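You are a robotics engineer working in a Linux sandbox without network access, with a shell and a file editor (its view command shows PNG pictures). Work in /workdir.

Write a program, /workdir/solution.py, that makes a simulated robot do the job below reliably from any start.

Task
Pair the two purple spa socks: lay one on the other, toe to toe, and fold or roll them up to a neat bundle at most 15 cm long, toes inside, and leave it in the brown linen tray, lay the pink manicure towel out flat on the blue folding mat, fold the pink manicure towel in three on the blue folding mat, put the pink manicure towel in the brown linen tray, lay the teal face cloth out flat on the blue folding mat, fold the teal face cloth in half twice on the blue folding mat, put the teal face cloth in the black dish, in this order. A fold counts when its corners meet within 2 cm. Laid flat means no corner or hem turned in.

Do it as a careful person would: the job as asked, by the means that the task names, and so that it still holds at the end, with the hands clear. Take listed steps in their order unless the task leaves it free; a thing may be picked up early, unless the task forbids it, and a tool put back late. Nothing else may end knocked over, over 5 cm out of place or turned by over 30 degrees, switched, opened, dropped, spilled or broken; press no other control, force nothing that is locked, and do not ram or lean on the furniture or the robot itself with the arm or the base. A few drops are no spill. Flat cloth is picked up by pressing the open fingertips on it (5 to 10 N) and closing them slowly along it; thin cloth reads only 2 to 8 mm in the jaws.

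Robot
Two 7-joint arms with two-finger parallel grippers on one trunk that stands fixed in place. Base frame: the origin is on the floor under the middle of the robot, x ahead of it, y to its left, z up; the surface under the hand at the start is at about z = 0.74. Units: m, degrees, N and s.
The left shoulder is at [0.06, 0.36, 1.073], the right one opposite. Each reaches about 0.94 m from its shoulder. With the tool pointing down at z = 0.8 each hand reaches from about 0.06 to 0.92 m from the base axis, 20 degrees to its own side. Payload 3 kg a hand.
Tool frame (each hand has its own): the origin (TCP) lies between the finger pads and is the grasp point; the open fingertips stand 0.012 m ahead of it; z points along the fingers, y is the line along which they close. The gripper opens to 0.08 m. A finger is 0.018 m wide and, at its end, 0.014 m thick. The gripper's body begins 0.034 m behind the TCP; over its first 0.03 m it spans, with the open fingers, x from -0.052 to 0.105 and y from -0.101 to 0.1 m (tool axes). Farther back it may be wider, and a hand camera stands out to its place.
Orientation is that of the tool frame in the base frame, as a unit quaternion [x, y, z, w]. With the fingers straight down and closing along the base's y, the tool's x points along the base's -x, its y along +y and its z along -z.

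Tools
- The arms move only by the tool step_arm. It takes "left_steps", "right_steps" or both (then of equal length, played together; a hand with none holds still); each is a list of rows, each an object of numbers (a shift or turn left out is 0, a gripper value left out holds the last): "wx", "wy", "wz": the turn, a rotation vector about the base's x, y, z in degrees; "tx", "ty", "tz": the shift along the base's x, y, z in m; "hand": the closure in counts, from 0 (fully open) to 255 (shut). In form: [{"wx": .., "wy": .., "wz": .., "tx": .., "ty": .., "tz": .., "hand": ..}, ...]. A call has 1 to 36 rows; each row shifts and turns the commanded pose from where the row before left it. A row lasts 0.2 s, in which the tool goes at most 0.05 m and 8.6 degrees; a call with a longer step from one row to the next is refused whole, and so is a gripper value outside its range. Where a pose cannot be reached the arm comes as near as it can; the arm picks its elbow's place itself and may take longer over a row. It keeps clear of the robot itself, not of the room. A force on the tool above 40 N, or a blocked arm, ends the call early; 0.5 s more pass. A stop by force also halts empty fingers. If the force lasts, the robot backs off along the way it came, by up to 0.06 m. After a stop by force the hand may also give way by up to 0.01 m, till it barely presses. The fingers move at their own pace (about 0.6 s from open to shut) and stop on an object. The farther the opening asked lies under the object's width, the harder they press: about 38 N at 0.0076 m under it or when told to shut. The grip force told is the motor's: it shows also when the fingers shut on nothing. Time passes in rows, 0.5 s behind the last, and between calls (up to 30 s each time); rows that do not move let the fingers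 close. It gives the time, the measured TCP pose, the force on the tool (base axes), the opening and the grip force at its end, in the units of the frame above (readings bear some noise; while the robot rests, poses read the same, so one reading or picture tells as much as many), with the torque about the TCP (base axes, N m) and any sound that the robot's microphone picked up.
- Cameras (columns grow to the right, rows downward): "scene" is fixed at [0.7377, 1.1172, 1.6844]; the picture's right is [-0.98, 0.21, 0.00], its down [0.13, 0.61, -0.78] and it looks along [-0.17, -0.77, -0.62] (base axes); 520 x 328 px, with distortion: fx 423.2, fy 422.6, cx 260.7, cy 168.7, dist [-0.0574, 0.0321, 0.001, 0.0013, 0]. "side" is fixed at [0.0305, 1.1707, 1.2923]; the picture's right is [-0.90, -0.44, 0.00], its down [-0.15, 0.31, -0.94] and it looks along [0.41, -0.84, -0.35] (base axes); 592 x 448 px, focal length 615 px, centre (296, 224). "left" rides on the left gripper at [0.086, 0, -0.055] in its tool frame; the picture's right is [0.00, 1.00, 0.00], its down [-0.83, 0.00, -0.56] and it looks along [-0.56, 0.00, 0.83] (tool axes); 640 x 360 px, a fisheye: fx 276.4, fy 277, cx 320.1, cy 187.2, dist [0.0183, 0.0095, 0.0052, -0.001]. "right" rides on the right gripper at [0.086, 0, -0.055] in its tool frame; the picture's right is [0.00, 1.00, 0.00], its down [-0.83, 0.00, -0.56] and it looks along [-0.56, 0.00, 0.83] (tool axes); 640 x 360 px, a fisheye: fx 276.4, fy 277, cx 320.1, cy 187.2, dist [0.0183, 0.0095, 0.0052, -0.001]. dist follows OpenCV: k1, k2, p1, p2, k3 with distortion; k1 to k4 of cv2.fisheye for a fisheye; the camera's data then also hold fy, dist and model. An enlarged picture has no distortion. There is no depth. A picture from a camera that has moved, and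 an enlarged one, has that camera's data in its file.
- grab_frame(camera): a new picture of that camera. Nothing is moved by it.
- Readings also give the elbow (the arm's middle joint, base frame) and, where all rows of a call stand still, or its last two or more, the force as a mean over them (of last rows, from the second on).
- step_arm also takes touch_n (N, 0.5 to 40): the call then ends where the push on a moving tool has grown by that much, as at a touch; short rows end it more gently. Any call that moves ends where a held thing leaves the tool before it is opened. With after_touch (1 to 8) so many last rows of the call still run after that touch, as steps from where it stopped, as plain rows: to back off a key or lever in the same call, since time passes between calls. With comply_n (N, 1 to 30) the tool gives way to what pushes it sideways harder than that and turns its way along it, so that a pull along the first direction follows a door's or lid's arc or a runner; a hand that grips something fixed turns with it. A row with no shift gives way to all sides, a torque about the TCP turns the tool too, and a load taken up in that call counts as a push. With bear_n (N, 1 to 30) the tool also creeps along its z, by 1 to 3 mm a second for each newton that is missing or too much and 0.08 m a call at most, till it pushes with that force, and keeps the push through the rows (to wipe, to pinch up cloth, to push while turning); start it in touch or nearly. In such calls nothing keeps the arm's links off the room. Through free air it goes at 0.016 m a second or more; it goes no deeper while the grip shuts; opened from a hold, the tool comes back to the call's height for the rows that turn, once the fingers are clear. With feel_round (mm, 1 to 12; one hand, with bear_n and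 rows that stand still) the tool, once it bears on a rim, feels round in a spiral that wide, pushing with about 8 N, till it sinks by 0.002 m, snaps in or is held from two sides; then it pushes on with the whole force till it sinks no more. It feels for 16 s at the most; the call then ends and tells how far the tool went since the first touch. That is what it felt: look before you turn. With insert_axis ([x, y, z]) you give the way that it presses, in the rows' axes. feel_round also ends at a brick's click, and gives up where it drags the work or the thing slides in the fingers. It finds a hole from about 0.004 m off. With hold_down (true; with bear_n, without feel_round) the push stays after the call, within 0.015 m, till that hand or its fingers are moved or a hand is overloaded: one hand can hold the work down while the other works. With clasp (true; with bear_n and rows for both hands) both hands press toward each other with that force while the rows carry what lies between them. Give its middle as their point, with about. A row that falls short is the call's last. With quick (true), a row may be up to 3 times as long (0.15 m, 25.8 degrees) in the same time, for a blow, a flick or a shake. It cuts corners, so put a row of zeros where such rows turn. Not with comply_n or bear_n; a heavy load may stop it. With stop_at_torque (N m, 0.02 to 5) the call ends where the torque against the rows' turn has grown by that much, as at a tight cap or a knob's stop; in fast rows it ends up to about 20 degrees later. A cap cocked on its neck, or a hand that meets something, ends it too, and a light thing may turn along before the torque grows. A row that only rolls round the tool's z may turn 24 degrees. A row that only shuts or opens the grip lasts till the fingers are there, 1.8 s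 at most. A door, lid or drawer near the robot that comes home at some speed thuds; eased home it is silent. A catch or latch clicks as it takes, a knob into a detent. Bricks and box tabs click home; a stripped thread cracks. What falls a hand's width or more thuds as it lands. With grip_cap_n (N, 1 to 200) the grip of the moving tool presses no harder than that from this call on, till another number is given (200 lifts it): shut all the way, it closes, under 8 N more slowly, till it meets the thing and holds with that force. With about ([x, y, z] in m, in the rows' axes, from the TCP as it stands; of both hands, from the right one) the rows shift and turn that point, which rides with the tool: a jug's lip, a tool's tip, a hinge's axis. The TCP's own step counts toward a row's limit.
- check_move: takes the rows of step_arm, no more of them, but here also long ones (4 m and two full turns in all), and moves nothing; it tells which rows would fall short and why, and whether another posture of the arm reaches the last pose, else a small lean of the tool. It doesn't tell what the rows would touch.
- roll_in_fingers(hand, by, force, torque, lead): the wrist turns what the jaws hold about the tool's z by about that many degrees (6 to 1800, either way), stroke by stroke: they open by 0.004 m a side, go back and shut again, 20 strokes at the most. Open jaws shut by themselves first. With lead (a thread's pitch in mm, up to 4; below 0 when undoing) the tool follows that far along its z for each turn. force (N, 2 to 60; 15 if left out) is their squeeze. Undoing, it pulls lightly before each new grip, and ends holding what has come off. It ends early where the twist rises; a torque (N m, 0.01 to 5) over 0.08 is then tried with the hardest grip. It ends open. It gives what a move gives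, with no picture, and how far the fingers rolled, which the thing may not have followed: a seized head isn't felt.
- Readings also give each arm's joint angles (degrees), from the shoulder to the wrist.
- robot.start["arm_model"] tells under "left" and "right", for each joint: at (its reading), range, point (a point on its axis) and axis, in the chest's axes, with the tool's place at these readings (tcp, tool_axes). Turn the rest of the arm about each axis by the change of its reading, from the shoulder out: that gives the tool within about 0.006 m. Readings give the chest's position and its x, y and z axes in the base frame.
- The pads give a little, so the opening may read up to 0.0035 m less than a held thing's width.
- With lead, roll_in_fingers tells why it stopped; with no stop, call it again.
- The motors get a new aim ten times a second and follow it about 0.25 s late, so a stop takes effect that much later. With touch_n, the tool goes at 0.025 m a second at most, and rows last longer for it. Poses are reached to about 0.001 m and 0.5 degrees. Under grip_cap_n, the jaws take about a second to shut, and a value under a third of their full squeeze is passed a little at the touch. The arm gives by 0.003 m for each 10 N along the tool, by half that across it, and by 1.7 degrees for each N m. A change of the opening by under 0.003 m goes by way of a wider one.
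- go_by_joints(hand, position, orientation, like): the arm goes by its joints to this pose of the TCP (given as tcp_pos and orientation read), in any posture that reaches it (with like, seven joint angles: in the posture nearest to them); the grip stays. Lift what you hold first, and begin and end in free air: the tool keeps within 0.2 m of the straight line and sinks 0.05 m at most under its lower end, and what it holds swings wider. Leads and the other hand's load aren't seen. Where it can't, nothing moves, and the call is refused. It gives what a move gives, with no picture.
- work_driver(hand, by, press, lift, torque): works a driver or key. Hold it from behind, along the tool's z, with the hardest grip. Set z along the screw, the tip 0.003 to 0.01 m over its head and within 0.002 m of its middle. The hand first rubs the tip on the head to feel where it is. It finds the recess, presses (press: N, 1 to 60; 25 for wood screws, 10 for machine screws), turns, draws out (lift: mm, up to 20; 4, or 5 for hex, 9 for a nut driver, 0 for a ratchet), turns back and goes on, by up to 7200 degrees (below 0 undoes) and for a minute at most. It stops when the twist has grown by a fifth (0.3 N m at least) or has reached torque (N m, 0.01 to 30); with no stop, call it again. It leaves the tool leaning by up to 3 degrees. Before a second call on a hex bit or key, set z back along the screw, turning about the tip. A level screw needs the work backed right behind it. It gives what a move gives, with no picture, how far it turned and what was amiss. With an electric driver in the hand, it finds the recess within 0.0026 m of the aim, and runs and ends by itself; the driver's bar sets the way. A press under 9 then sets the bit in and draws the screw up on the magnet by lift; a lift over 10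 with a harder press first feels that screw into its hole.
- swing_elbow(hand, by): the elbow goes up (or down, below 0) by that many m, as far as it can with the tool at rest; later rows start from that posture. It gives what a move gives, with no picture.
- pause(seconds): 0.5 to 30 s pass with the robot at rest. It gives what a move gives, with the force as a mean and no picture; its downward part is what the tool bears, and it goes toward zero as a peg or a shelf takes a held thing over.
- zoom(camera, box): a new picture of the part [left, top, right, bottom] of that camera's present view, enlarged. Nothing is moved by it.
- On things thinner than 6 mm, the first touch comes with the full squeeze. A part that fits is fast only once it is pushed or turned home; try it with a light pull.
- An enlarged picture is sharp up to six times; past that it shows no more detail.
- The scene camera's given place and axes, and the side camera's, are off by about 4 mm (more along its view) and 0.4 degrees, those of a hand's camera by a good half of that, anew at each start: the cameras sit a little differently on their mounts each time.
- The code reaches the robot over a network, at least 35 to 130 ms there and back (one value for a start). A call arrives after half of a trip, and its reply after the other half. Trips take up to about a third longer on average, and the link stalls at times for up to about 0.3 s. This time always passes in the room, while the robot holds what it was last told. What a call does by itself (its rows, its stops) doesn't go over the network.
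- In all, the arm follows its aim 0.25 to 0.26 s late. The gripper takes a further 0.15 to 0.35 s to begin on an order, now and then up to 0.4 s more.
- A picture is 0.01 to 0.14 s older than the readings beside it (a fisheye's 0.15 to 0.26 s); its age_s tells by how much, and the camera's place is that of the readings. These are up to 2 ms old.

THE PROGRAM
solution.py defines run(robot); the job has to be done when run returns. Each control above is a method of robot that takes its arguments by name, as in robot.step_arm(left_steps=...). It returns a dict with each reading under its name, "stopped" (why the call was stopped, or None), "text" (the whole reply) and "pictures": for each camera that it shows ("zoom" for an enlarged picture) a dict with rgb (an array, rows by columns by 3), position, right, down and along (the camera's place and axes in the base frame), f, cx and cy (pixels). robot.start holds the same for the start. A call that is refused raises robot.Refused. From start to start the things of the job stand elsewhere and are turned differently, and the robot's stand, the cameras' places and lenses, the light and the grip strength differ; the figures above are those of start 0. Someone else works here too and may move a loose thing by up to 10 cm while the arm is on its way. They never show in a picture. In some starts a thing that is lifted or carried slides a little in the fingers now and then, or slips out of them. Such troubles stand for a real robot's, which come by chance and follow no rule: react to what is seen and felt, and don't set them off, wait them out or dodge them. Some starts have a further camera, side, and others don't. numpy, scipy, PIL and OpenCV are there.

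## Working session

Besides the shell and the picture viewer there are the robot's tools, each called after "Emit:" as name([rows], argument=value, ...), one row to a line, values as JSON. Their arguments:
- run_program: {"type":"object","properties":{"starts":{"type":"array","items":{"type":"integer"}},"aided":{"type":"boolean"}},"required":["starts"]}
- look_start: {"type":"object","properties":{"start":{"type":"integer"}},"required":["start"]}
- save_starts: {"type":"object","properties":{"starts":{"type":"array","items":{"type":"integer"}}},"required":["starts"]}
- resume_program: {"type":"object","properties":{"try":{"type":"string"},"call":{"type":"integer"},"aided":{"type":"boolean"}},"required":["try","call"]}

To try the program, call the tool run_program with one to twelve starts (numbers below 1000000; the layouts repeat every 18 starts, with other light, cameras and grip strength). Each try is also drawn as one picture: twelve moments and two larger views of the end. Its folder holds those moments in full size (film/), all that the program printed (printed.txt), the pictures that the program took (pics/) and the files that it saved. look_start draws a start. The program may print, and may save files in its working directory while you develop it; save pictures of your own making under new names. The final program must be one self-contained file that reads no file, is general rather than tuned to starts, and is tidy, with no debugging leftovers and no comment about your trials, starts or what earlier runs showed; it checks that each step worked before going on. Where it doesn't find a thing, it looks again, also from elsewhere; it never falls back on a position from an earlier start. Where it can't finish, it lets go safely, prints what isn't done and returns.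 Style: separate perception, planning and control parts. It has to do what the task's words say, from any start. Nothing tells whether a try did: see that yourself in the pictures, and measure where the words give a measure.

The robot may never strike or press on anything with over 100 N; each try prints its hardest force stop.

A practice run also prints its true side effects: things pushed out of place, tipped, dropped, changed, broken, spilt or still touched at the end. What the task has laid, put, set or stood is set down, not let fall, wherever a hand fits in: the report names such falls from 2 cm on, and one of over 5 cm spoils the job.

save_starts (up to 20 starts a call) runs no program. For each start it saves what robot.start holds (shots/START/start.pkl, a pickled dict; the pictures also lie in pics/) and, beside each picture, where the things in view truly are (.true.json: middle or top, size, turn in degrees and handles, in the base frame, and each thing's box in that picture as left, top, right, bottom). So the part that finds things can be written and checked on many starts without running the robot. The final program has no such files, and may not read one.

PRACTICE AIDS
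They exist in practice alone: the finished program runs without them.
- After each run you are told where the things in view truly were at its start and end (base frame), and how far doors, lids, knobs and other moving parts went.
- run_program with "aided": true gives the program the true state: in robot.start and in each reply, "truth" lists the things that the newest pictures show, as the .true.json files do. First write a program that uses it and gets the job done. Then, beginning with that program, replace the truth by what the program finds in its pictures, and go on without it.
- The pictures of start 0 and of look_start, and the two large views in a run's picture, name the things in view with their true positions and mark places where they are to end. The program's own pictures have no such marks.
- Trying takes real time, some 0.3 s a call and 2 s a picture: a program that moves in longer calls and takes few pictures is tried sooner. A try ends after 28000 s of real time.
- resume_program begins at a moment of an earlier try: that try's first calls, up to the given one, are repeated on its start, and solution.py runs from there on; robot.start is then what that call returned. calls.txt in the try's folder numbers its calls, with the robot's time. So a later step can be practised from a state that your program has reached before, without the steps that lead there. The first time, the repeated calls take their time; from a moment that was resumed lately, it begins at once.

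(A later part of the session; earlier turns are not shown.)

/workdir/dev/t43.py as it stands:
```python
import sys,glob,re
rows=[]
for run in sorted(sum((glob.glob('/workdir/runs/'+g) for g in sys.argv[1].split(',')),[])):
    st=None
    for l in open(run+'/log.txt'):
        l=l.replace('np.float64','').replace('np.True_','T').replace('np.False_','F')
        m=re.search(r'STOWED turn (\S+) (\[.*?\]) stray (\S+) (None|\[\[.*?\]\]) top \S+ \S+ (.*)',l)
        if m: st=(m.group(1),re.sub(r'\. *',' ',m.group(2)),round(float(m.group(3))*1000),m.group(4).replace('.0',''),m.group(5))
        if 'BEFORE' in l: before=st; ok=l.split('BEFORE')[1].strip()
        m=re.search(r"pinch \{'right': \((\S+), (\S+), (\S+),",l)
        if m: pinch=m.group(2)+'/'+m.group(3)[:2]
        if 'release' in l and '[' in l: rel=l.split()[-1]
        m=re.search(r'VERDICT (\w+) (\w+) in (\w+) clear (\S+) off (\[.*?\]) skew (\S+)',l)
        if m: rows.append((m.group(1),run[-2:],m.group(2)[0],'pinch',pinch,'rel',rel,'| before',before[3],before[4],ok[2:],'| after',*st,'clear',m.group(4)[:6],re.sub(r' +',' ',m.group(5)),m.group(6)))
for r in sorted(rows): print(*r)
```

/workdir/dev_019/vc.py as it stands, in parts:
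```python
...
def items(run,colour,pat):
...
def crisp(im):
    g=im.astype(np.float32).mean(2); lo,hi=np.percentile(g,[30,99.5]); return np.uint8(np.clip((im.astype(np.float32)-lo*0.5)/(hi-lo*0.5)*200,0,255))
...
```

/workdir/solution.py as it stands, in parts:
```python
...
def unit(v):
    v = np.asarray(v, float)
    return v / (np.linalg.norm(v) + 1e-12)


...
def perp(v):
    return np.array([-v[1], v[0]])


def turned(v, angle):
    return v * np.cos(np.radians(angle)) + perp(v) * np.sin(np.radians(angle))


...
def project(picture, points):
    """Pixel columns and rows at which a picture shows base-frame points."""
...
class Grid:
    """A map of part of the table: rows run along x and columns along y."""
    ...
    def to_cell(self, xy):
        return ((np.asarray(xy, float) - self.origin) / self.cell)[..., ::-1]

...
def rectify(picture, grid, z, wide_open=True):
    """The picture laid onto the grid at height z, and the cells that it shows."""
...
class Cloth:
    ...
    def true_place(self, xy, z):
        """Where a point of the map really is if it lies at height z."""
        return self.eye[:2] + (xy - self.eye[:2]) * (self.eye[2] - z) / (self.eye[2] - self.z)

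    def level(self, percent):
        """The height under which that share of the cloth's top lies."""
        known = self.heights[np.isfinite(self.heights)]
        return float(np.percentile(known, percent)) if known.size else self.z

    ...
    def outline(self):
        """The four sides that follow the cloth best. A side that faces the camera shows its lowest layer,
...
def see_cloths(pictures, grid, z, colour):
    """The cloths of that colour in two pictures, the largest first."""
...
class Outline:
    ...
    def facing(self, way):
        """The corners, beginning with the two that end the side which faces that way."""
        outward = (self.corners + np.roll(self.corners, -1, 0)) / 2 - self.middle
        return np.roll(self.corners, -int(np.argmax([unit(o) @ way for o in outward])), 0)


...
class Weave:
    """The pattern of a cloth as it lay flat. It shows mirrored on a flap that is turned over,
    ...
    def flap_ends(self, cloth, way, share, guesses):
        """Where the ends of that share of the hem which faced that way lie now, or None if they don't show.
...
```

View /workdir/v/b.png

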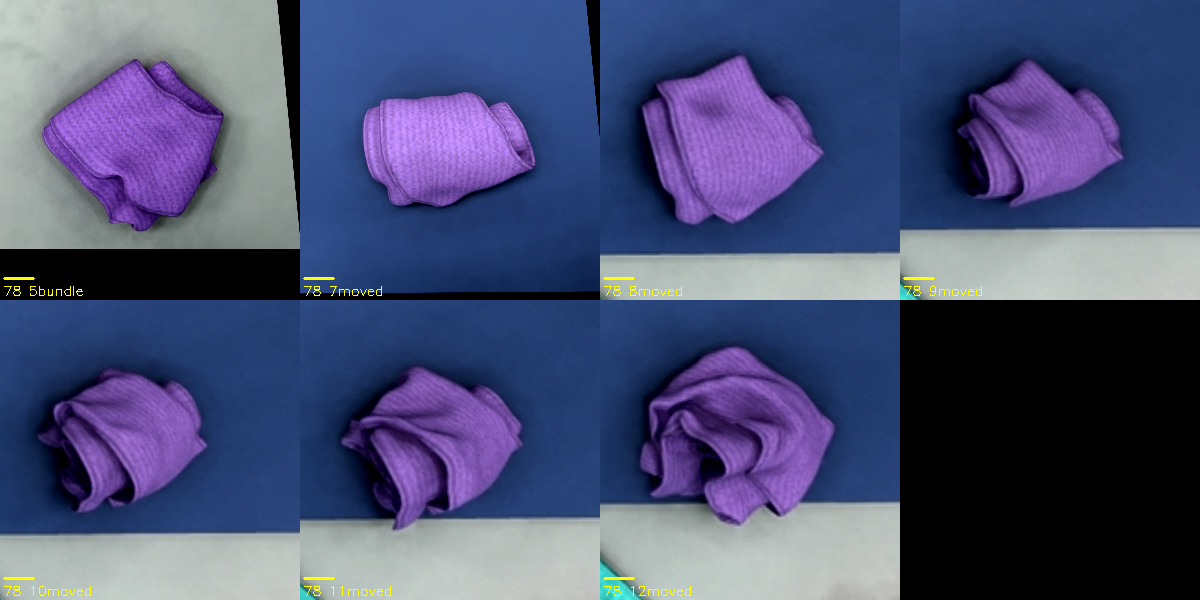

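```bash
cd /workdir/dev; cat t45.py; cat t41.py; grep -h "pinch" ../runs/020_start7[78]/log.txt | head -16 | cut -c1-100
```

```text
# movement of the base's open corner through the folds (flat -> fold 1 -> fold 2)
import sys,glob,pickle,re,numpy as np,cv2
sys.path.insert(0,'/workdir'); import solution as S
from solution import *
from vc import items,crisp
S.note=lambda *a:None
def load(f,colour):
    p,m,h,z=pickle.load(open(f,'rb')); c=S.see_cloths(p,S.Grid(m,np.array(h),0.001),z,colour)[0]; c.p=p; return c
ROT={'A':90,'a':90,'B':90,'C':0,'D':180}; px=220; ims=[]; out=[]
for run in sorted(sum((glob.glob('/workdir/runs/'+g) for g in sys.argv[1].split(',')),[])):
    it={int(re.match(r'\d+',l).group()):(f,l) for f,l in items(run,'teal','.')}; s=run.split('start')[1]; hist=[]
    for l in open(run+'/log.txt'):
        m=re.search(r'pic (\d+) teal',l)
        if m: hist.append(it[int(m.group(1))])
        m=re.search(r'BEFORE (\w) ',l)
        if m:
            k=[i for i,h in enumerate(hist) if h[1].endswith('fold')][-2:]
            seq=[hist[k[0]-1],hist[k[1]-1],hist[k[1]]]; a=ROT[m.group(1)]; w=turned(Y,a); o=turned(X,a)
            cs=[load(f,'teal') for f,_ in seq]; corner=cs[0].outline.facing(w)[3]; r=[]
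            for c,z in zip(cs,(0.746,0.749,0.749)):
                P=c.true_place(c.shape.outline,z); near=P[(np.abs((P-corner)@o+0.03)<0.012)]; r.append((((near-corner)@-w).max()*1000).round())
                if len(ims)<int(sys.argv[2])*3:
                    g=S.Grid(corner+w*0.02-o*0.02,0.05,0.1/px); im=crisp(S.rectify(c.p[0],g,z)[0]).copy(); cv2.circle(im,tuple(int(v) for v in g.to_cell(corner)),2,(255,0,0),-1)
                    im=cv2.warpAffine(im,cv2.getRotationMatrix2D((px/2,px/2),-a,1),(px,px)); cv2.line(im,(px-48,8),(px-4,8),(255,255,0),2); cv2.putText(im,m.group(1)+s,(3,14),0,0.45,(255,255,0),1); ims.append(im)
            out.append(r); print(m.group(1),s,[int(v) for v in r],end=' | ')
print(np.mean(out,0),np.std(out,0))
C=9; ims+=[ims[0]*0]*(-len(ims)%C); cv2.imwrite('/workdir/v/a.png',np.vstack([np.hstack(ims[i:i+C]) for i in range(0,len(ims),C)])[...,::-1])
import sys,glob,re,numpy as np
for g in sys.argv[1].split(','):
  rows={}
  for run in sorted(glob.glob('/workdir/runs/'+g)):
    last=''; mode=''
    for l in open(run+'/log.txt'):
        m=re.search(r'pic \d+ (\w+)',l)
        if m: last=m.group(1)
        m=re.search(r'CYCLE \d+ (\w+)',l)
        if m: mode=m.group(1)[0]
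        m=re.search(r'FLAP (\d) (None|\[\[.*?\]\]) gap (\S+) misfit (\S+).*top \S+ \S+ (.*)',l)
        if m and last.endswith('_fold'):
            raw=None if m.group(2)=='None' else [float(v) for v in m.group(5).strip('[]').split()]
            rows.setdefault((last[:4],m.group(1),mode),[]).append((run[-2:],eval(m.group(2)),raw,float(m.group(3)),float(m.group(4))))
  for k,v in sorted(rows.items()):
    ok=[r for r in v if r[1] and r[4]<0.03]; E=np.array([np.r_[np.array(r[1])[:,0],np.array(r[1])[0,1],r[2]] for r in ok])
    print(g,k,len(v),'good',len(ok),'mean',E.mean(0).round(1),'sd',E.std(0).round(1))
    if len(sys.argv)>2 and k[0]+k[1]==sys.argv[2]: print(' ',[(r[0],[int(e[0]) for e in r[1]],int(r[1][0][1]),round(r[3]*1000),round(r[4]*1000)) if r[1] else (r[0],None,round(r[4]*1000)) for r in v])
[26|85s] pinch {'left': (0.7543, 0.0035, 24.1, 8.8)}
[54|258s] pinch {'left': (0.7543, 0.0052, 3.8, 4.4)}
[79|408s] pinch {'left': (0.7578, 0.0057, 23.8, 4.9)}
[100|556s] pinch {'left': (0.7591, 0.0088, 24.7, 6.3)}
[130|848s] pinch {'left': (0.7619, 0.0221, 30.8, 7.8)}
[161|1239s] pinch {'right': (0.7596, 0.0199, 31.0, 6.9)}
[192|1710s] pinch {'left': (0.7597, 0.0047, 18.6, 6.4)}
[216|1782s] pinch {'left': (0.7591, 0.0057, 15.8, 6.3)}
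[248|1863s] pinch {'left': (0.7592, 0.0054, 18.0, 5.5)}
[274|1946s] pinch {'left': (0.7591, 0.0048, 31.4, 8.3)}
[306|2041s] pinch {'left': (0.7591, 0.0052, 21.5, 5.0)}
[331|2112s] pinch {'left': (0.759, 0.0048, 31.2, 5.2)}
[364|2175s] pinch {'left': (0.7609, 0.0079, 3.7, 6.3)}
[391|2241s] pinch {'left': (0.759, 0.0052, 17.8, 5.7)}
[422|2317s] pinch {'left': (0.7611, 0.0054, 22.9, 5.3), 'right': (0.759, 0.0068, 15.2, 8.9)}
[454|2410s] pinch {'left': (0.7593, 0.0072, 5.7, 7.5), 'right': (0.7587, 0.0101, 29.3, 5.7)}
```

```bash
cd /workdir/dev; cat > t46.py <<'E'
# far edge of the face cloth through fold 2: profile from the open corner to the spine end
import sys,glob,pickle,re,numpy as np,cv2
sys.path.insert(0,'/workdir'); import solution as S
from solution import *
from vc import items,crisp
S.note=lambda *a:None
def load(f,colour):
    p,m,h,z=pickle.load(open(f,'rb')); c=S.see_cloths(p,S.Grid(m,np.array(h),0.001),z,colour)[0]; c.p=p; return c
ROT={'A':90,'a':90,'B':90,'C':0,'D':180}; px=290; ims=[]; out=[]
for run in sorted(sum((glob.glob('/workdir/runs/'+g) for g in sys.argv[1].split(',')),[])):
    it={int(re.match(r'\d+',l).group()):(f,l) for f,l in items(run,'teal','.')}; s=run.split('start')[1]; hist=[]
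    for l in open(run+'/log.txt'):
        m=re.search(r'pic (\d+) teal',l)
        if m: hist.append(it[int(m.group(1))])
        m=re.search(r'BEFORE (\w) ',l)
        if m:
            k=[i for i,h in enumerate(hist) if h[1].endswith('fold')][-2:]
            seq=[hist[k[0]-1],hist[k[1]-1],hist[k[1]]]; a=ROT[m.group(1)]; w=turned(Y,a); o=turned(X,a)
            cs=[load(f,'teal') for f,_ in seq]; C=cs[0].outline.facing(w); corner=C[3]; o=unit(C[3]-C[2]); w=perp(o)*np.sign(perp(o)@w); r=[]
            for c,z in zip(cs,(0.746,0.749,0.749)):
                P=c.true_place(c.shape.outline,z); rr=[]
                for d in (0.02,0.06,0.10,0.115):
                    near=P[(np.abs((P-corner)@o+d)<0.004)]; rr.append((((near-corner)@-w).max()*1000).round() if len(near) else np.nan)
                r.append(rr)
                if len(ims)<int(sys.argv[2])*3:
                    g=S.Grid(corner+w*0.06-o*0.065,0.095,0.19/px); im=crisp(S.rectify(c.p[0],g,z)[0]).copy()
                    cv2.line(im,tuple(int(v) for v in g.to_cell(corner)),tuple(int(v) for v in g.to_cell(corner-o*0.13)),(255,0,0),1)
                    im=cv2.warpAffine(im,cv2.getRotationMatrix2D((px/2,px/2),-a,1),(px,px)); cv2.line(im,(px-35,8),(px-4,8),(255,255,0),2); cv2.putText(im,m.group(1)+s,(3,14),0,0.45,(255,255,0),1); ims.append(im)
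            r=np.array(r); out.append(r); print(m.group(1),s,(r[1]-r[0]).tolist(),(r[2]-r[1]).tolist())
print(np.nanmean(out,0),np.nanstd(out,0))
C=6; ims+=[ims[0]*0]*(-len(ims)%C); cv2.imwrite('/workdir/v/a.png',np.vstack([np.hstack(ims[i:i+C]) for i in range(0,len(ims),C)])[...,::-1])
E
python3 t46.py '020_start*' 8
```

```text
C 68 [10.0, 13.0, 12.0, 11.0] [5.0, 6.0, 6.0, 9.0]
a 68 [11.0, 10.0, 7.0, 6.0] [6.0, 9.0, 10.0, 10.0]
A 68 [6.0, 5.0, 5.0, 7.0] [9.0, 9.0, 12.0, 12.0]
A 73 [9.0, 7.0, 3.0, 2.0] [13.0, 12.0, 12.0, 11.0]
D 73 [9.0, 5.0, 4.0, 3.0] [13.0, 17.0, 15.0, 18.0]
a 75 [-1.0, -2.0, -1.0, 0.0] [-1.0, 0.0, -2.0, -1.0]
A 75 [13.0, 10.0, 8.0, 6.0] [1.0, 8.0, 11.0, 12.0]
B 75 [11.0, 5.0, 6.0, 6.0] [8.0, 10.0, 7.0, 6.0]
D 77 [-2.0, -2.0, -2.0, -2.0] [-1.0, 0.0, -1.0, -1.0]
a 77 [4.0, 4.0, 4.0, 6.0] [0.0, 8.0, 11.0, 12.0]
a 78 [4.0, 3.0, 4.0, 4.0] [12.0, 16.0, 17.0, 18.0]
B 78 [8.0, 8.0, 7.0, 7.0] [9.0, 14.0, 18.0, 19.0]
D 78 [10.0, 9.0, 8.0, 6.0] [-3.0, 4.0, 7.0, 9.0]
B 81 [8.0, 6.0, 3.0, 3.0] [10.0, 12.0, 13.0, 12.0]
a 81 [9.0, 6.0, 3.0, 3.0] [13.0, 12.0, 12.0, 11.0]
A 81 [10.0, 8.0, 5.0, 6.0] [10.0, 12.0, 15.0, 16.0]
C 83 [10.0, 7.0, 7.0, 7.0] [12.0, 15.0, 19.0, 23.0]
A 83 [12.0, 8.0, 5.0, 5.0] [15.0, 17.0, 13.0, 12.0]
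a 83 [11.0, 8.0, 4.0, 5.0] [15.0, 15.0, 12.0, 9.0]
D 86 [13.0, 12.0, 8.0, 7.0] [9.0, 13.0, 15.0, 14.0]
A 86 [9.0, 7.0, 2.0, 5.0] [11.0, 14.0, 19.0, 17.0]
B 86 [3.0, 2.0, 4.0, 5.0] [11.0, 17.0, 18.0, 17.0]
a 87 [7.0, 4.0, 1.0, 2.0] [3.0, 5.0, 4.0, 3.0]
B 87 [-5.0, -4.0, -2.0, -1.0] [-1.0, 0.0, -1.0, -1.0]
[[ 1.1667  1.5417  1.6667  1.625 ]
 [ 8.625   7.3333  6.0417  6.1667]
 [16.0833 17.5417 16.9583 17.2917]] [[1.3437 2.5655 3.7268 3.8385]
 [4.3571 3.9122 3.6569 4.1197]
 [8.6647 7.9214 7.7861 8.0337]]
```

View /workdir/v/a.png

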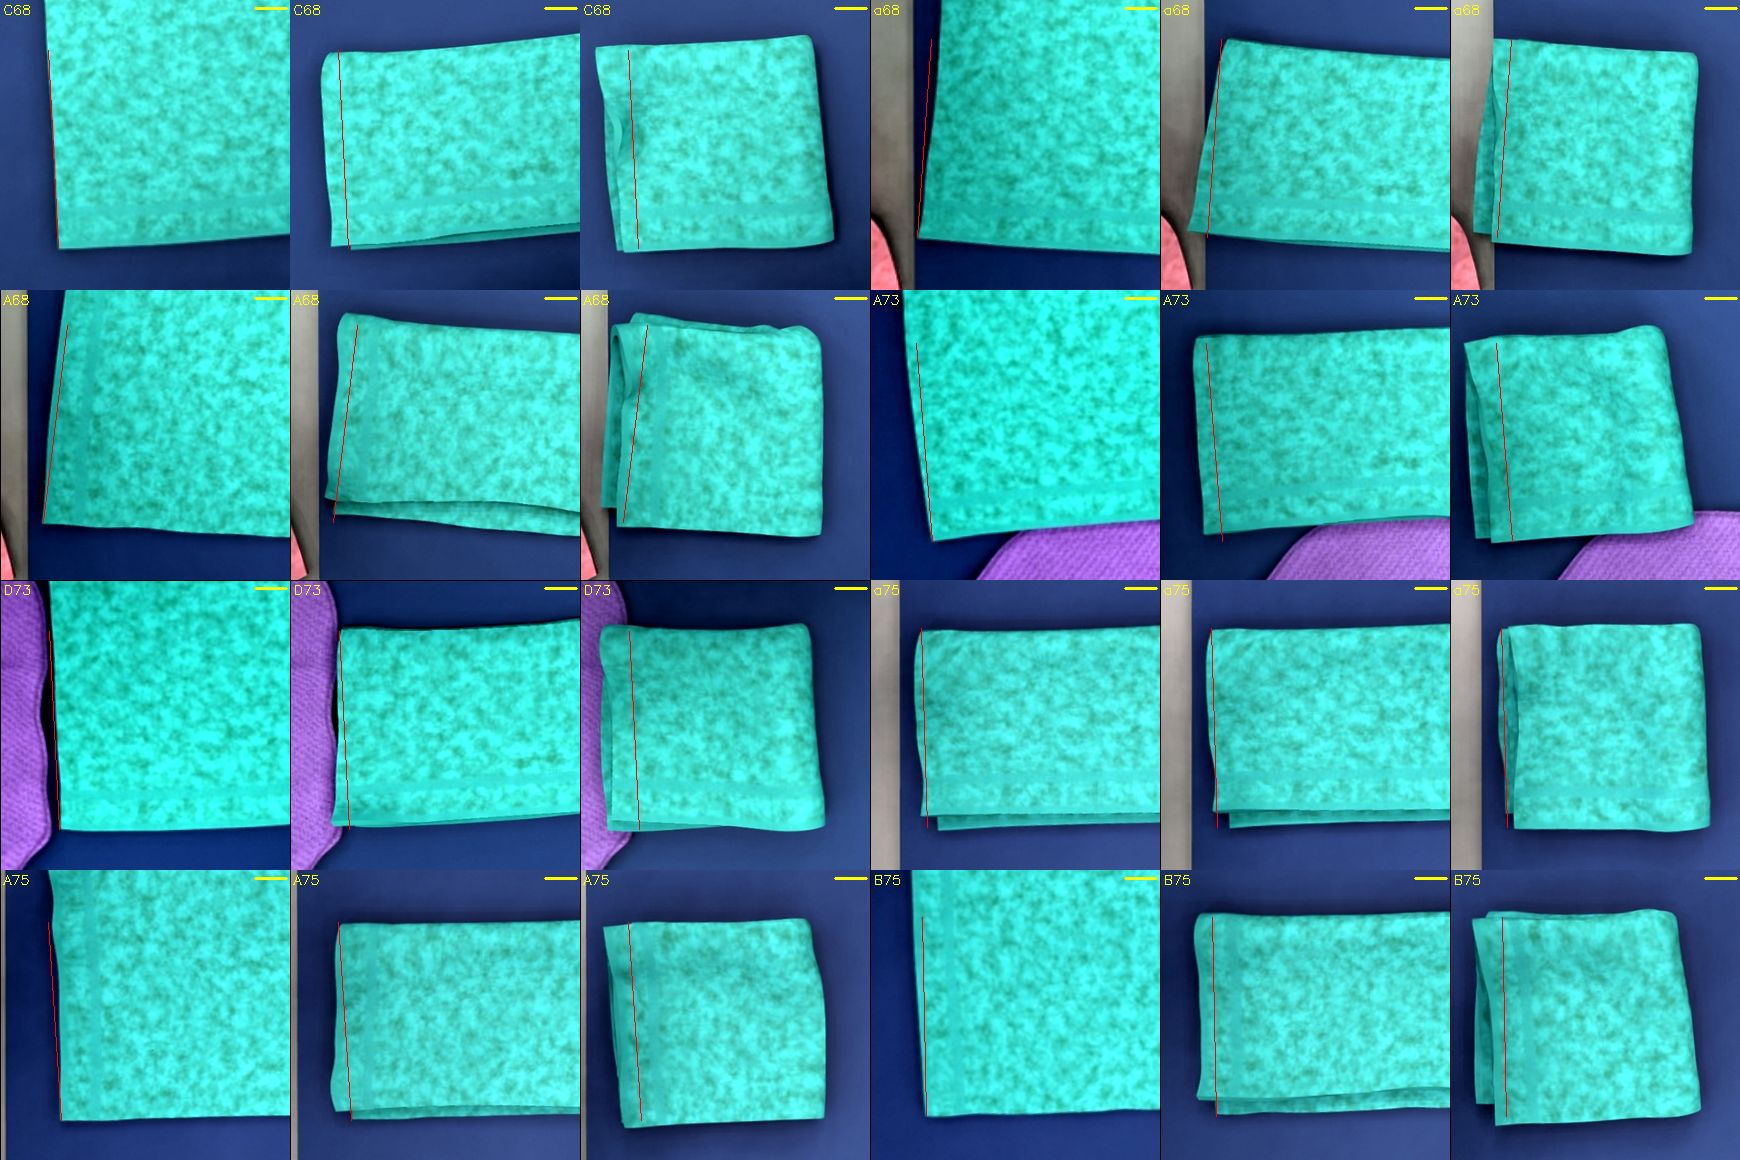

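```bash
cd /workdir/dev; cat > t47.py <<'E'
# outermost edge after fold 2 against the weave-measured top layer (both relative to the edge before fold 2)
import sys,glob,pickle,re,numpy as np,cv2
sys.path.insert(0,'/workdir'); import solution as S
from solution import *
from vc import items,crisp
S.note=lambda *a:None
def load(f,colour):
    p,m,h,z=pickle.load(open(f,'rb')); c=S.see_cloths(p,S.Grid(m,np.array(h),0.001),z,colour)[0]; c.p=p; return c
ROT={'A':90,'a':90,'B':90,'C':0,'D':180}; out=[]
for run in sorted(sum((glob.glob('/workdir/runs/'+g) for g in sys.argv[1].split(',')),[])):
    it={int(re.match(r'\d+',l).group()):(f,l) for f,l in items(run,'teal','.')}; s=run.split('start')[1]; hist=[]; a=0; flat=None; last=None
    for l in open(run+'/log.txt'):
        m=re.search(r'CYCLE \d+ (\w)',l)
        if m: a=ROT[m.group(1)]
        m=re.search(r'pic (\d+) teal',l)
        if m: hist.append(it[int(m.group(1))])
        if 'off place' in l and hist: flat=hist[-1][0]
        m=re.search(r'FLAP (\d) \[\[',l)
        if m and m.group(1)=='1' and hist and hist[-1][1].endswith('fold') and re.search('fold|nudged',hist[-2][1]):
            w=turned(Y,a); F,B,A=(load(f,'teal') for f in (flat,hist[-2][0],hist[-1][0]))
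            C=B.outline.facing(w); ends=Weave(F).flap_ends(A,w,0.5,C[[3,2]])
            if ends is None: continue
            o=unit(C[3]-C[2]); w=perp(o)*np.sign(perp(o)@w); r=[]
            for c,z in ((F,0.746),(B,0.749),(A,0.751)):
                P=c.true_place(c.shape.outline,z); r.append([((P[np.abs((P-C[3])@o+d)<0.004]-C[3])@-w).max()*1000 for d in (0.018,0.11)])
            r=np.array(r); e=(ends-C[3])@-w*1000
            out.append([r[0,0]-r[1,0],e[0]-r[1,0],r[2,0]-r[1,0],e[1]-r[1,1],r[2,1]-r[1,1],(ends[0]-C[3])@o*1000,int(s),a])
out=np.array(sorted(out,key=lambda r:r[1])); print('c1 c4 outer | spine: top outer | aside, start, rot'); print(out.round().astype(int)); print(out.mean(0).round(1),out.std(0).round(1)); print(np.corrcoef(out[:,1],out[:,2])[0,1],np.corrcoef(out[:,3],out[:,4])[0,1])
E
python3 t47.py '020_start*,019_start*'
```

```text
c1 c4 outer | spine: top outer | aside, start, rot
[[ -6 -28  -2 -19  -2   5  77 180]
 [-10 -25  -3  -7   7 -10  78 180]
 [ -3 -20  -1 -18  -2  -2  87  90]
 [-10 -16   7  -3   6   5  75  90]
 [-11 -14   6   0  10   5  68  90]
 [ -7 -13   2  -1   2   5  87  90]
 [ -9 -11  10   6  16   2  86  90]
 [ -9 -11  -2 -11  -2  -2  75  90]
 [-13 -11   9   5  13   4  86 180]
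 [ -7 -10  13  13  26   1  77   0]
 [ -4 -10  -1  -1  11   4  77  90]
 [ -5  -9   9   3  10   6  68  90]
 [-15  -9   0   1  12   2  75  90]
 [ -7  -9  10  -1  11   2  81  90]
 [-10  -9   5  -4   7   2  68   0]
 [-10  -8   7   2  14  -7  72   0]
 [ -5  -8   9  10  16   3  86  90]
 [ -7  -8   9   2  18  10  78  90]
 [ -8  -7  12   1  15  -9  83   0]
 [ -8  -6  12   1  10   2  81  90]
 [-10  -5  11   7  21  -7  83   0]
 [ -9  -4  12  10  10   1  73  90]
 [-10  -3  15   4   8   2  83  90]
 [ -6  -3  13  -5   9  -7  87   0]
 [-10  -2   9   6  15  -7  81  90]
 [-10  -2  17   6  12  -2  83  90]
 [ -2  -2  10  -4  12 -13  80   0]
 [ -4  -2  11   6  17   7  78  90]
 [ -6  -2  19  -4  11  -4  72   0]
 [ -7  -1  15  10  20   2  85   0]
 [-11   0  14  10  20  -4  73   0]
 [ -9   0  15   4  19  -5  81   0]
 [ -6   1  18   4  13  -7  87   0]
 [ -9   1  16   3  11  -8  85   0]
 [ -9   1  13   8  17  -5  73 180]
 [ -7   2  18   3  17  -4  81   0]
 [ -9   2  23  18  32  -4  77   0]
 [ -7   2  12   2  13 -11  86   0]
 [ -5   2  12  -2   9  -6  87   0]
 [ -3   2  22  -2  12 -14  86   0]
 [-11   2  15  12  18  -3  81   0]
 [ -3   2  21   0  16  -5  72   0]
 [ -7   3  19   8  18  -6  89   0]
 [-11   4  21  15  23  -5  89   0]
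 [ -8   4  17   6  17  -7  77   0]
 [ -7   4  21  15  25  -3  77   0]
 [ -3   5  24   7  20  -6  85   0]
 [-11   5  15  -2  11 -15  83   0]
 [-10   6  22   3  14 -13  86   0]
 [-11   7  18  14  24  -4  77   0]]
[-7.9 -4.2 12.   2.9 13.6 -2.7 80.  46.8] [ 2.8  7.8  6.9  7.4  6.7  5.8  5.8 57.6]
0.858618085658649 0.8763160693555598
```

```bash
cd /workdir/dev; cat > t48.py <<'E'
# which layer shows where near the far edge after fold 2: correlation of narrow strips
import sys,glob,pickle,re,numpy as np,cv2
sys.path.insert(0,'/workdir'); import solution as S
from solution import *
from vc import items,crisp
S.note=lambda *a:None
def load(f,colour):
    p,m,h,z=pickle.load(open(f,'rb')); c=S.see_cloths(p,S.Grid(m,np.array(h),0.001),z,colour)[0]; c.p=p; return c
ROT={'A':90,'a':90,'B':90,'C':0,'D':180}; ims=[]
def view(c,origin,eu,ev,z,U,Vv,cell=0.0005):
    uu,vv=np.meshgrid(np.arange(*U,cell),np.arange(*Vv,cell)); P=origin+uu[...,None]*eu+vv[...,None]*ev
    u,v=project(c.p[0],np.dstack([P,np.full(uu.shape,z)])); return cv2.remap(c.p[0]['rgb'],u.astype(np.float32),v.astype(np.float32),cv2.INTER_LINEAR)
def hp(im):
    g=np.log(im.astype(np.float32).sum(2)+30); g=cv2.GaussianBlur(g,(0,0),1.0); return g-cv2.GaussianBlur(g,(1,0),sigmaX=0.01,sigmaY=8)
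for run in sorted(sum((glob.glob('/workdir/runs/'+g) for g in sys.argv[1].split(',')),[])):
    it={int(re.match(r'\d+',l).group()):(f,l) for f,l in items(run,'teal','.')}; s=run.split('start')[1]; hist=[]; a=0; flat=None
    for l in open(run+'/log.txt'):
        m=re.search(r'CYCLE \d+ (\w)',l)
        if m: a=ROT[m.group(1)]
        m=re.search(r'pic (\d+) teal',l)
        if m: hist.append(it[int(m.group(1))])
        if 'off place' in l and hist: flat=hist[-1][0]
        m=re.search(r'FLAP (\d) \[\[',l)
        if m and m.group(1)=='1' and hist and hist[-1][1].endswith('fold') and re.search('fold|nudged',hist[-2][1]) and len(ims)<int(sys.argv[2]):
            w=turned(Y,a); F,B,A=(load(f,'teal') for f in (flat,hist[-2][0],hist[-1][0]))
            C=B.outline.facing(w); ends=Weave(F).flap_ends(A,w,0.5,C[[3,2]])
            if ends is None: continue
            v=unit(C[2]-C[3]); u=perp(v)*np.sign(perp(v)@-w); zA=A.level(30)
            imA=view(A,C[3],u,v,zA,(-0.04,0.035),(-0.015,0.14)); gA=hp(imA)
            # sources: strips running in from an edge (u<0 inside)
            Fc=F.outline.facing(w); v4=unit(Fc[1]-Fc[0]); u4=perp(v4)*np.sign(perp(v4)@w); v3=unit(C[1]-C[0]); u3=perp(v3)*np.sign(perp(v3)@w)
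            src={'2':view(B,C[3],u,v,0.753,(-0.04,0.01),(-0.03,0.15)),'3':view(B,C[0],u3,v3,0.753,(-0.05,0.005),(-0.03,0.15)),'4':view(F,Fc[0],u4,v4,0.746,(-0.05,0.005),(-0.03,0.15))}
            bars=np.zeros((60,imA.shape[1],3),np.uint8); txt=[]
            for k,(name,im) in enumerate(src.items()):
                g=hp(im); row=[]
                for x in range(4,imA.shape[1]-4,2):
                    t=gA[50:170,x-4:x+4]; r=cv2.matchTemplate(g[40:240],t,cv2.TM_CCOEFF_NORMED); _,sc,_,loc=cv2.minMaxLoc(r)
                    bars[20*k:20*k+18,x-1:x+1]=int(np.clip((sc-0.5)/0.35,0,1)*255)
            out=np.vstack([crisp(imA),bars]); e=(ends[0]-C[3])@np.c_[u,v]
            cv2.circle(out,(int((e[0]+.04)/.0005),int((e[1]+.015)/.0005)),3,(255,0,0),-1); cv2.line(out,(80,0),(80,20),(255,255,0),1); cv2.putText(out,'%s r%d'%(s,a),(3,305),0,0.45,(255,255,0),1)
            ims.append(out)
C=8; ims+=[ims[0]*0]*(-len(ims)%C); a=np.vstack([np.hstack(ims[i:i+C]) for i in range(0,len(ims),C)])[...,::-1]; cv2.imwrite('/workdir/v/a.png',cv2.resize(a,None,fx=1.5,fy=1.5))
E
python3 t48.py '020_start68,020_start8[13],019_start7[23],019_start8[15]' 16
```

```text
(no output)
```

View /workdir/v/a.png

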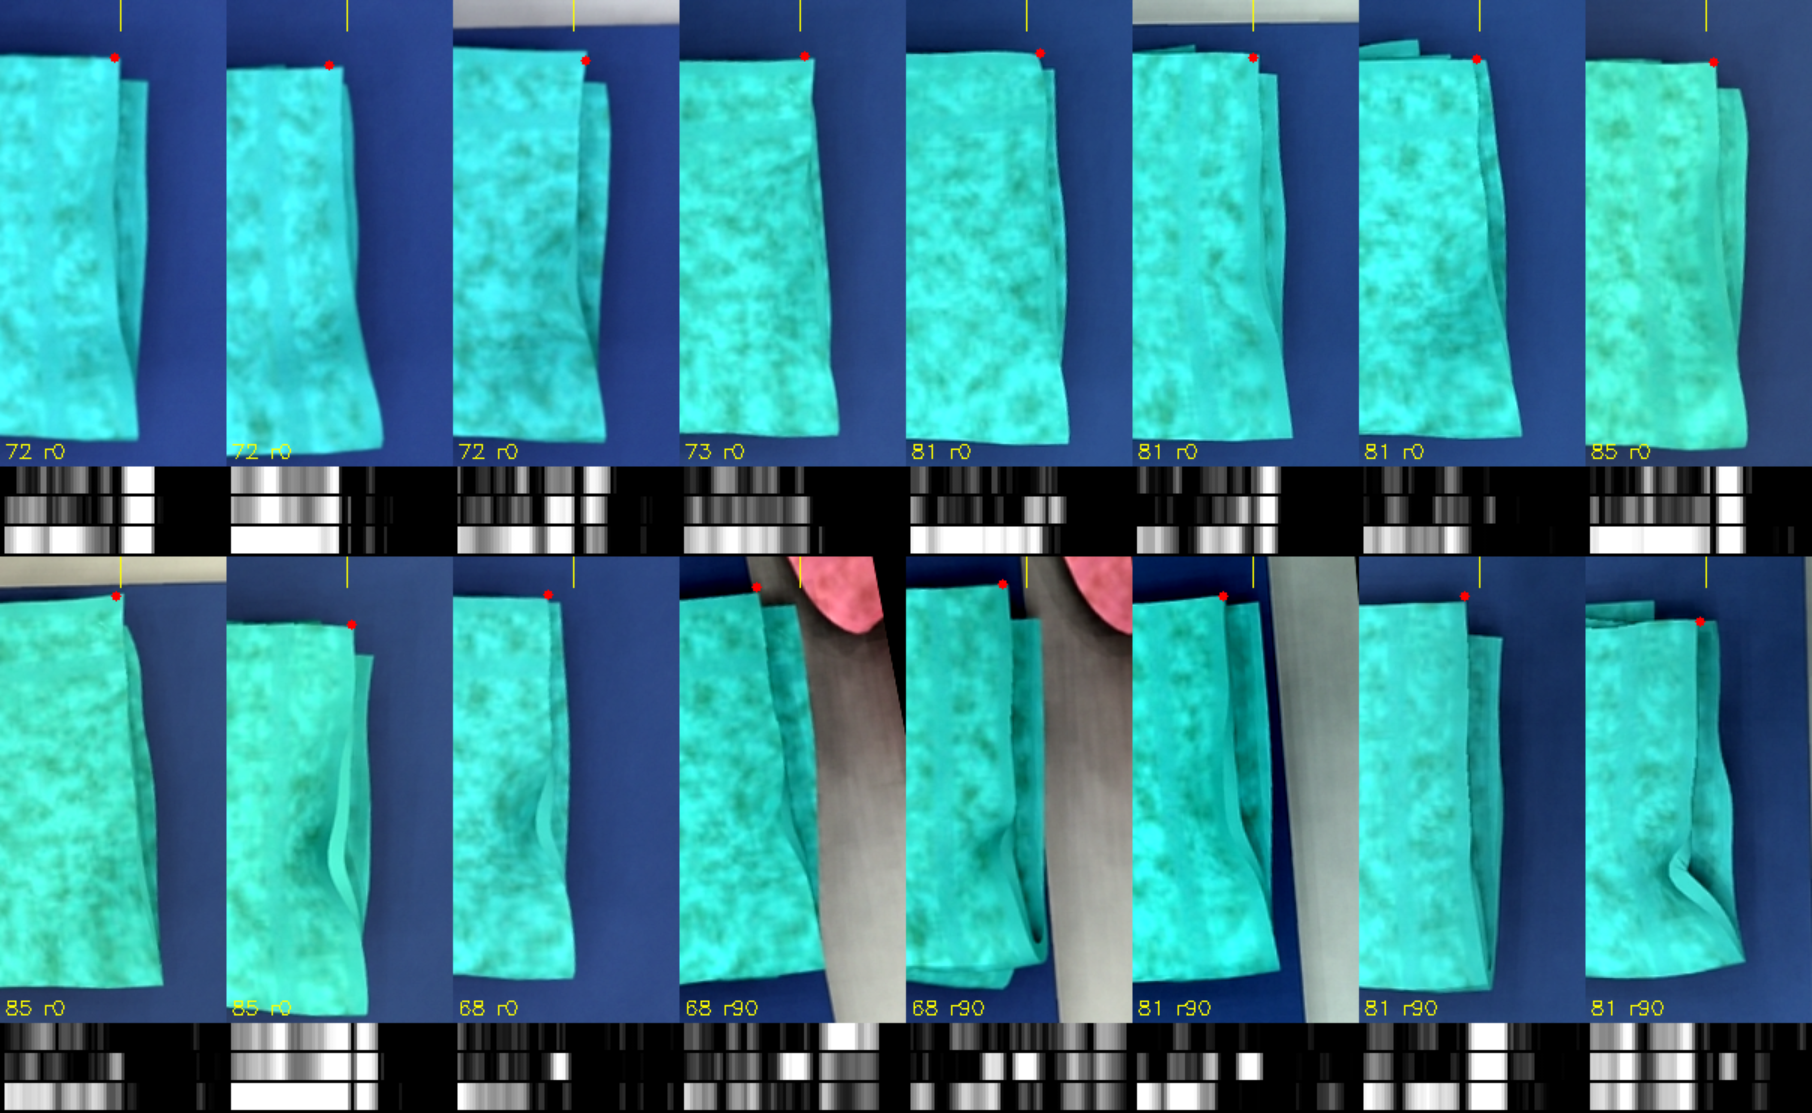

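```bash
cd /workdir/dev; cat t44.py; python3 t44.py '020_start*' aD 300; python3 t43.py '020_start*' | grep -E "^(a|D)| a | D " | cut -c1-250
```

```text
# face cloth before/after each tow, turned so that the open corner is at the lower left
import sys,glob,pickle,re,numpy as np,cv2
sys.path.insert(0,'/workdir'); import solution as S
from solution import *
from vc import items,crisp
S.note=lambda *a:None
def load(f,colour):
    p,m,h,z=pickle.load(open(f,'rb')); c=S.see_cloths(p,S.Grid(m,np.array(h),0.001),z,colour)[0]; c.p=p; return c
px=int(sys.argv[3]); half=0.095; rows=[]
ROT={'A':90,'a':90,'B':90,'C':0,'D':180}; ROT.update(eval(sys.argv[4]) if len(sys.argv)>4 else {})
def pic(f,lab,turn):
    c=load(f,'teal'); g=S.Grid(c.outline.middle,half,2*half/px); im=crisp(S.rectify(c.p[0],g,0.757)[0]).copy()
    im=cv2.warpAffine(im,cv2.getRotationMatrix2D((px/2,px/2),-turn,1),(px,px))
    n=int(0.02/g.cell); cv2.line(im,(px-n-4,8),(px-4,8),(255,255,0),2); cv2.putText(im,lab,(3,14),0,0.45,(255,255,0),1); return im
for run in sorted(sum((glob.glob('/workdir/runs/'+g) for g in sys.argv[1].split(',')),[])):
    it={int(re.match(r'\d+',l).group()):f for f,l in items(run,'teal','.')}; s=run.split('start')[1]
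    for l in open(run+'/log.txt'):
        m=re.search(r'pic (\d+) teal',l)
        if m: last=it[int(m.group(1))]
        m=re.search(r'STOWED turn (\S+)',l)
        if m: turn=int(m.group(1)); tips=l.strip().split(' top ')[1].split(' ',2)[2]
        if 'BEFORE' in l and "'" not in l: before=last; t0=tips
        m=re.search(r'VERDICT (\w+) ',l)
        if m and m.group(1) in sys.argv[2]:
            k=m.group(1); rows.append((k,pic(before,'%s %s before %s'%(k,s,t0),ROT[k]),pic(last,'after '+tips,ROT[k]+turn)))
ims=[im for r in sorted(rows,key=lambda r:r[0]) for im in r[1:]]
C=6; ims+=[ims[0]*0]*(-len(ims)%C); cv2.imwrite('/workdir/v/a.png',np.vstack([np.hstack(ims[i:i+C]) for i in range(0,len(ims),C)])[...,::-1])
D 73 F pinch 0.0147/27 rel 0.0131 | before [[-3, 5], [-4, 4]] [5, 8] [T, T] True | after -46 [ 5 2 13 2 ] 7 [[-2, 13], [-6, -6]] [34, 4] clear 0.0168 [0.0083 0.0013] -2
D 77 T pinch 0.0131/28 rel 0.0115 | before [[-19, -3], [-1, -2]] [15, 5] [T, F] True | after -100 [  3 10 3 -10 ] 8 [[-12, -1], [-2, -9]] [18, 4] clear 0.0190 [0.0067 0.0092] 2
D 78 T pinch 0.0141/38 rel 0.013 | before [[-13, 8], [-12, 1]] [19, 5] [T, T] True | after -60 [-3 -3 -0 -2 ] 4 [[-16, -0], [-13, -7]] [13, 5] clear 0.0140 [0.0162 0.0003] -2
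D 86 F pinch 0.0113/39 rel 0.0108 | before [[-12, -1], [-4, -2]] [12, 4] [True, T] True | after -65 [ 5 -1 2 -4 ] 11 [[-15, -2], [-4, -12]] [25, 8] clear 0.0141 [ 0.0112 -0.0027] 8
a 68 T pinch 0.0147/42 rel 0.0136 | before [[-14, -2], [-5, -4]] [18, 2] [T, True] True | after 31 [-13 6 0 -7 ] 5 [[-8, -0], [-16, -7]] [12, 6] clear 0.0236 [0.0084 0.0023] 2
a 75 T pinch 0.0155/35 rel 0.011 | before [[-5, 1], [-5, -6]] [13, 10] [T, T] True | after 0 [ 2 -2 3 -2 ] 5 [[-8, -0], [-0, -12]] [15, 10] clear 0.0228 [ 0.0086 -0.0018] 0
a 77 T pinch 0.0131/31 rel 0.0111 | before [[-2, -1], [-10, -3]] [3, 6] [T, T] True | after -19 [-5 -1 5 4 ] 4 [[-4, 1], [-10, -7]] [3, 6] clear 0.0279 [ 0.0044 -0.0009] 6
a 78 T pinch 0.0119/42 rel 0.0114 | before [[-5, 1], [-7, -3]] [6, 4] [T, T] True | after 36 [ 1 -3 5 12 ] 5 [[-7, 3], [-8, -12]] [10, 6] clear 0.0110 [ 0.0152 -0.0024] -5
a 81 F pinch 0.0123/25 rel 0.0121 | before [[-12, -2], [-4, -10]] [18, 8] [T, True] True | after 10 [ 2 -3 7 1 ] 13 [[-14, 0], [-4, -14]] [35, 12] clear 0.0229 [ 0.01 -0.0002] 0
a 83 T pinch 0.0133/29 rel 0.0129 | before [[-13, -1], [1, -8]] [18, 8] [T, T] True | after 2 [ 2 0 -0 -6 ] 5 [[-9, -1], [1, -14]] [20, 13] clear 0.0167 [ 0.0146 -0.0075] 4
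a 87 F pinch 0.0125/31 rel 0.0113 | before [[-13, 1], [-2, -8]] [11, 12] [T, T] True | after -1 [  2 -10 4 -2 ] 7 [[-10, 4], [-7, -11]] [26, 7] clear 0.0112 [0.0178 0.0034] 0
```

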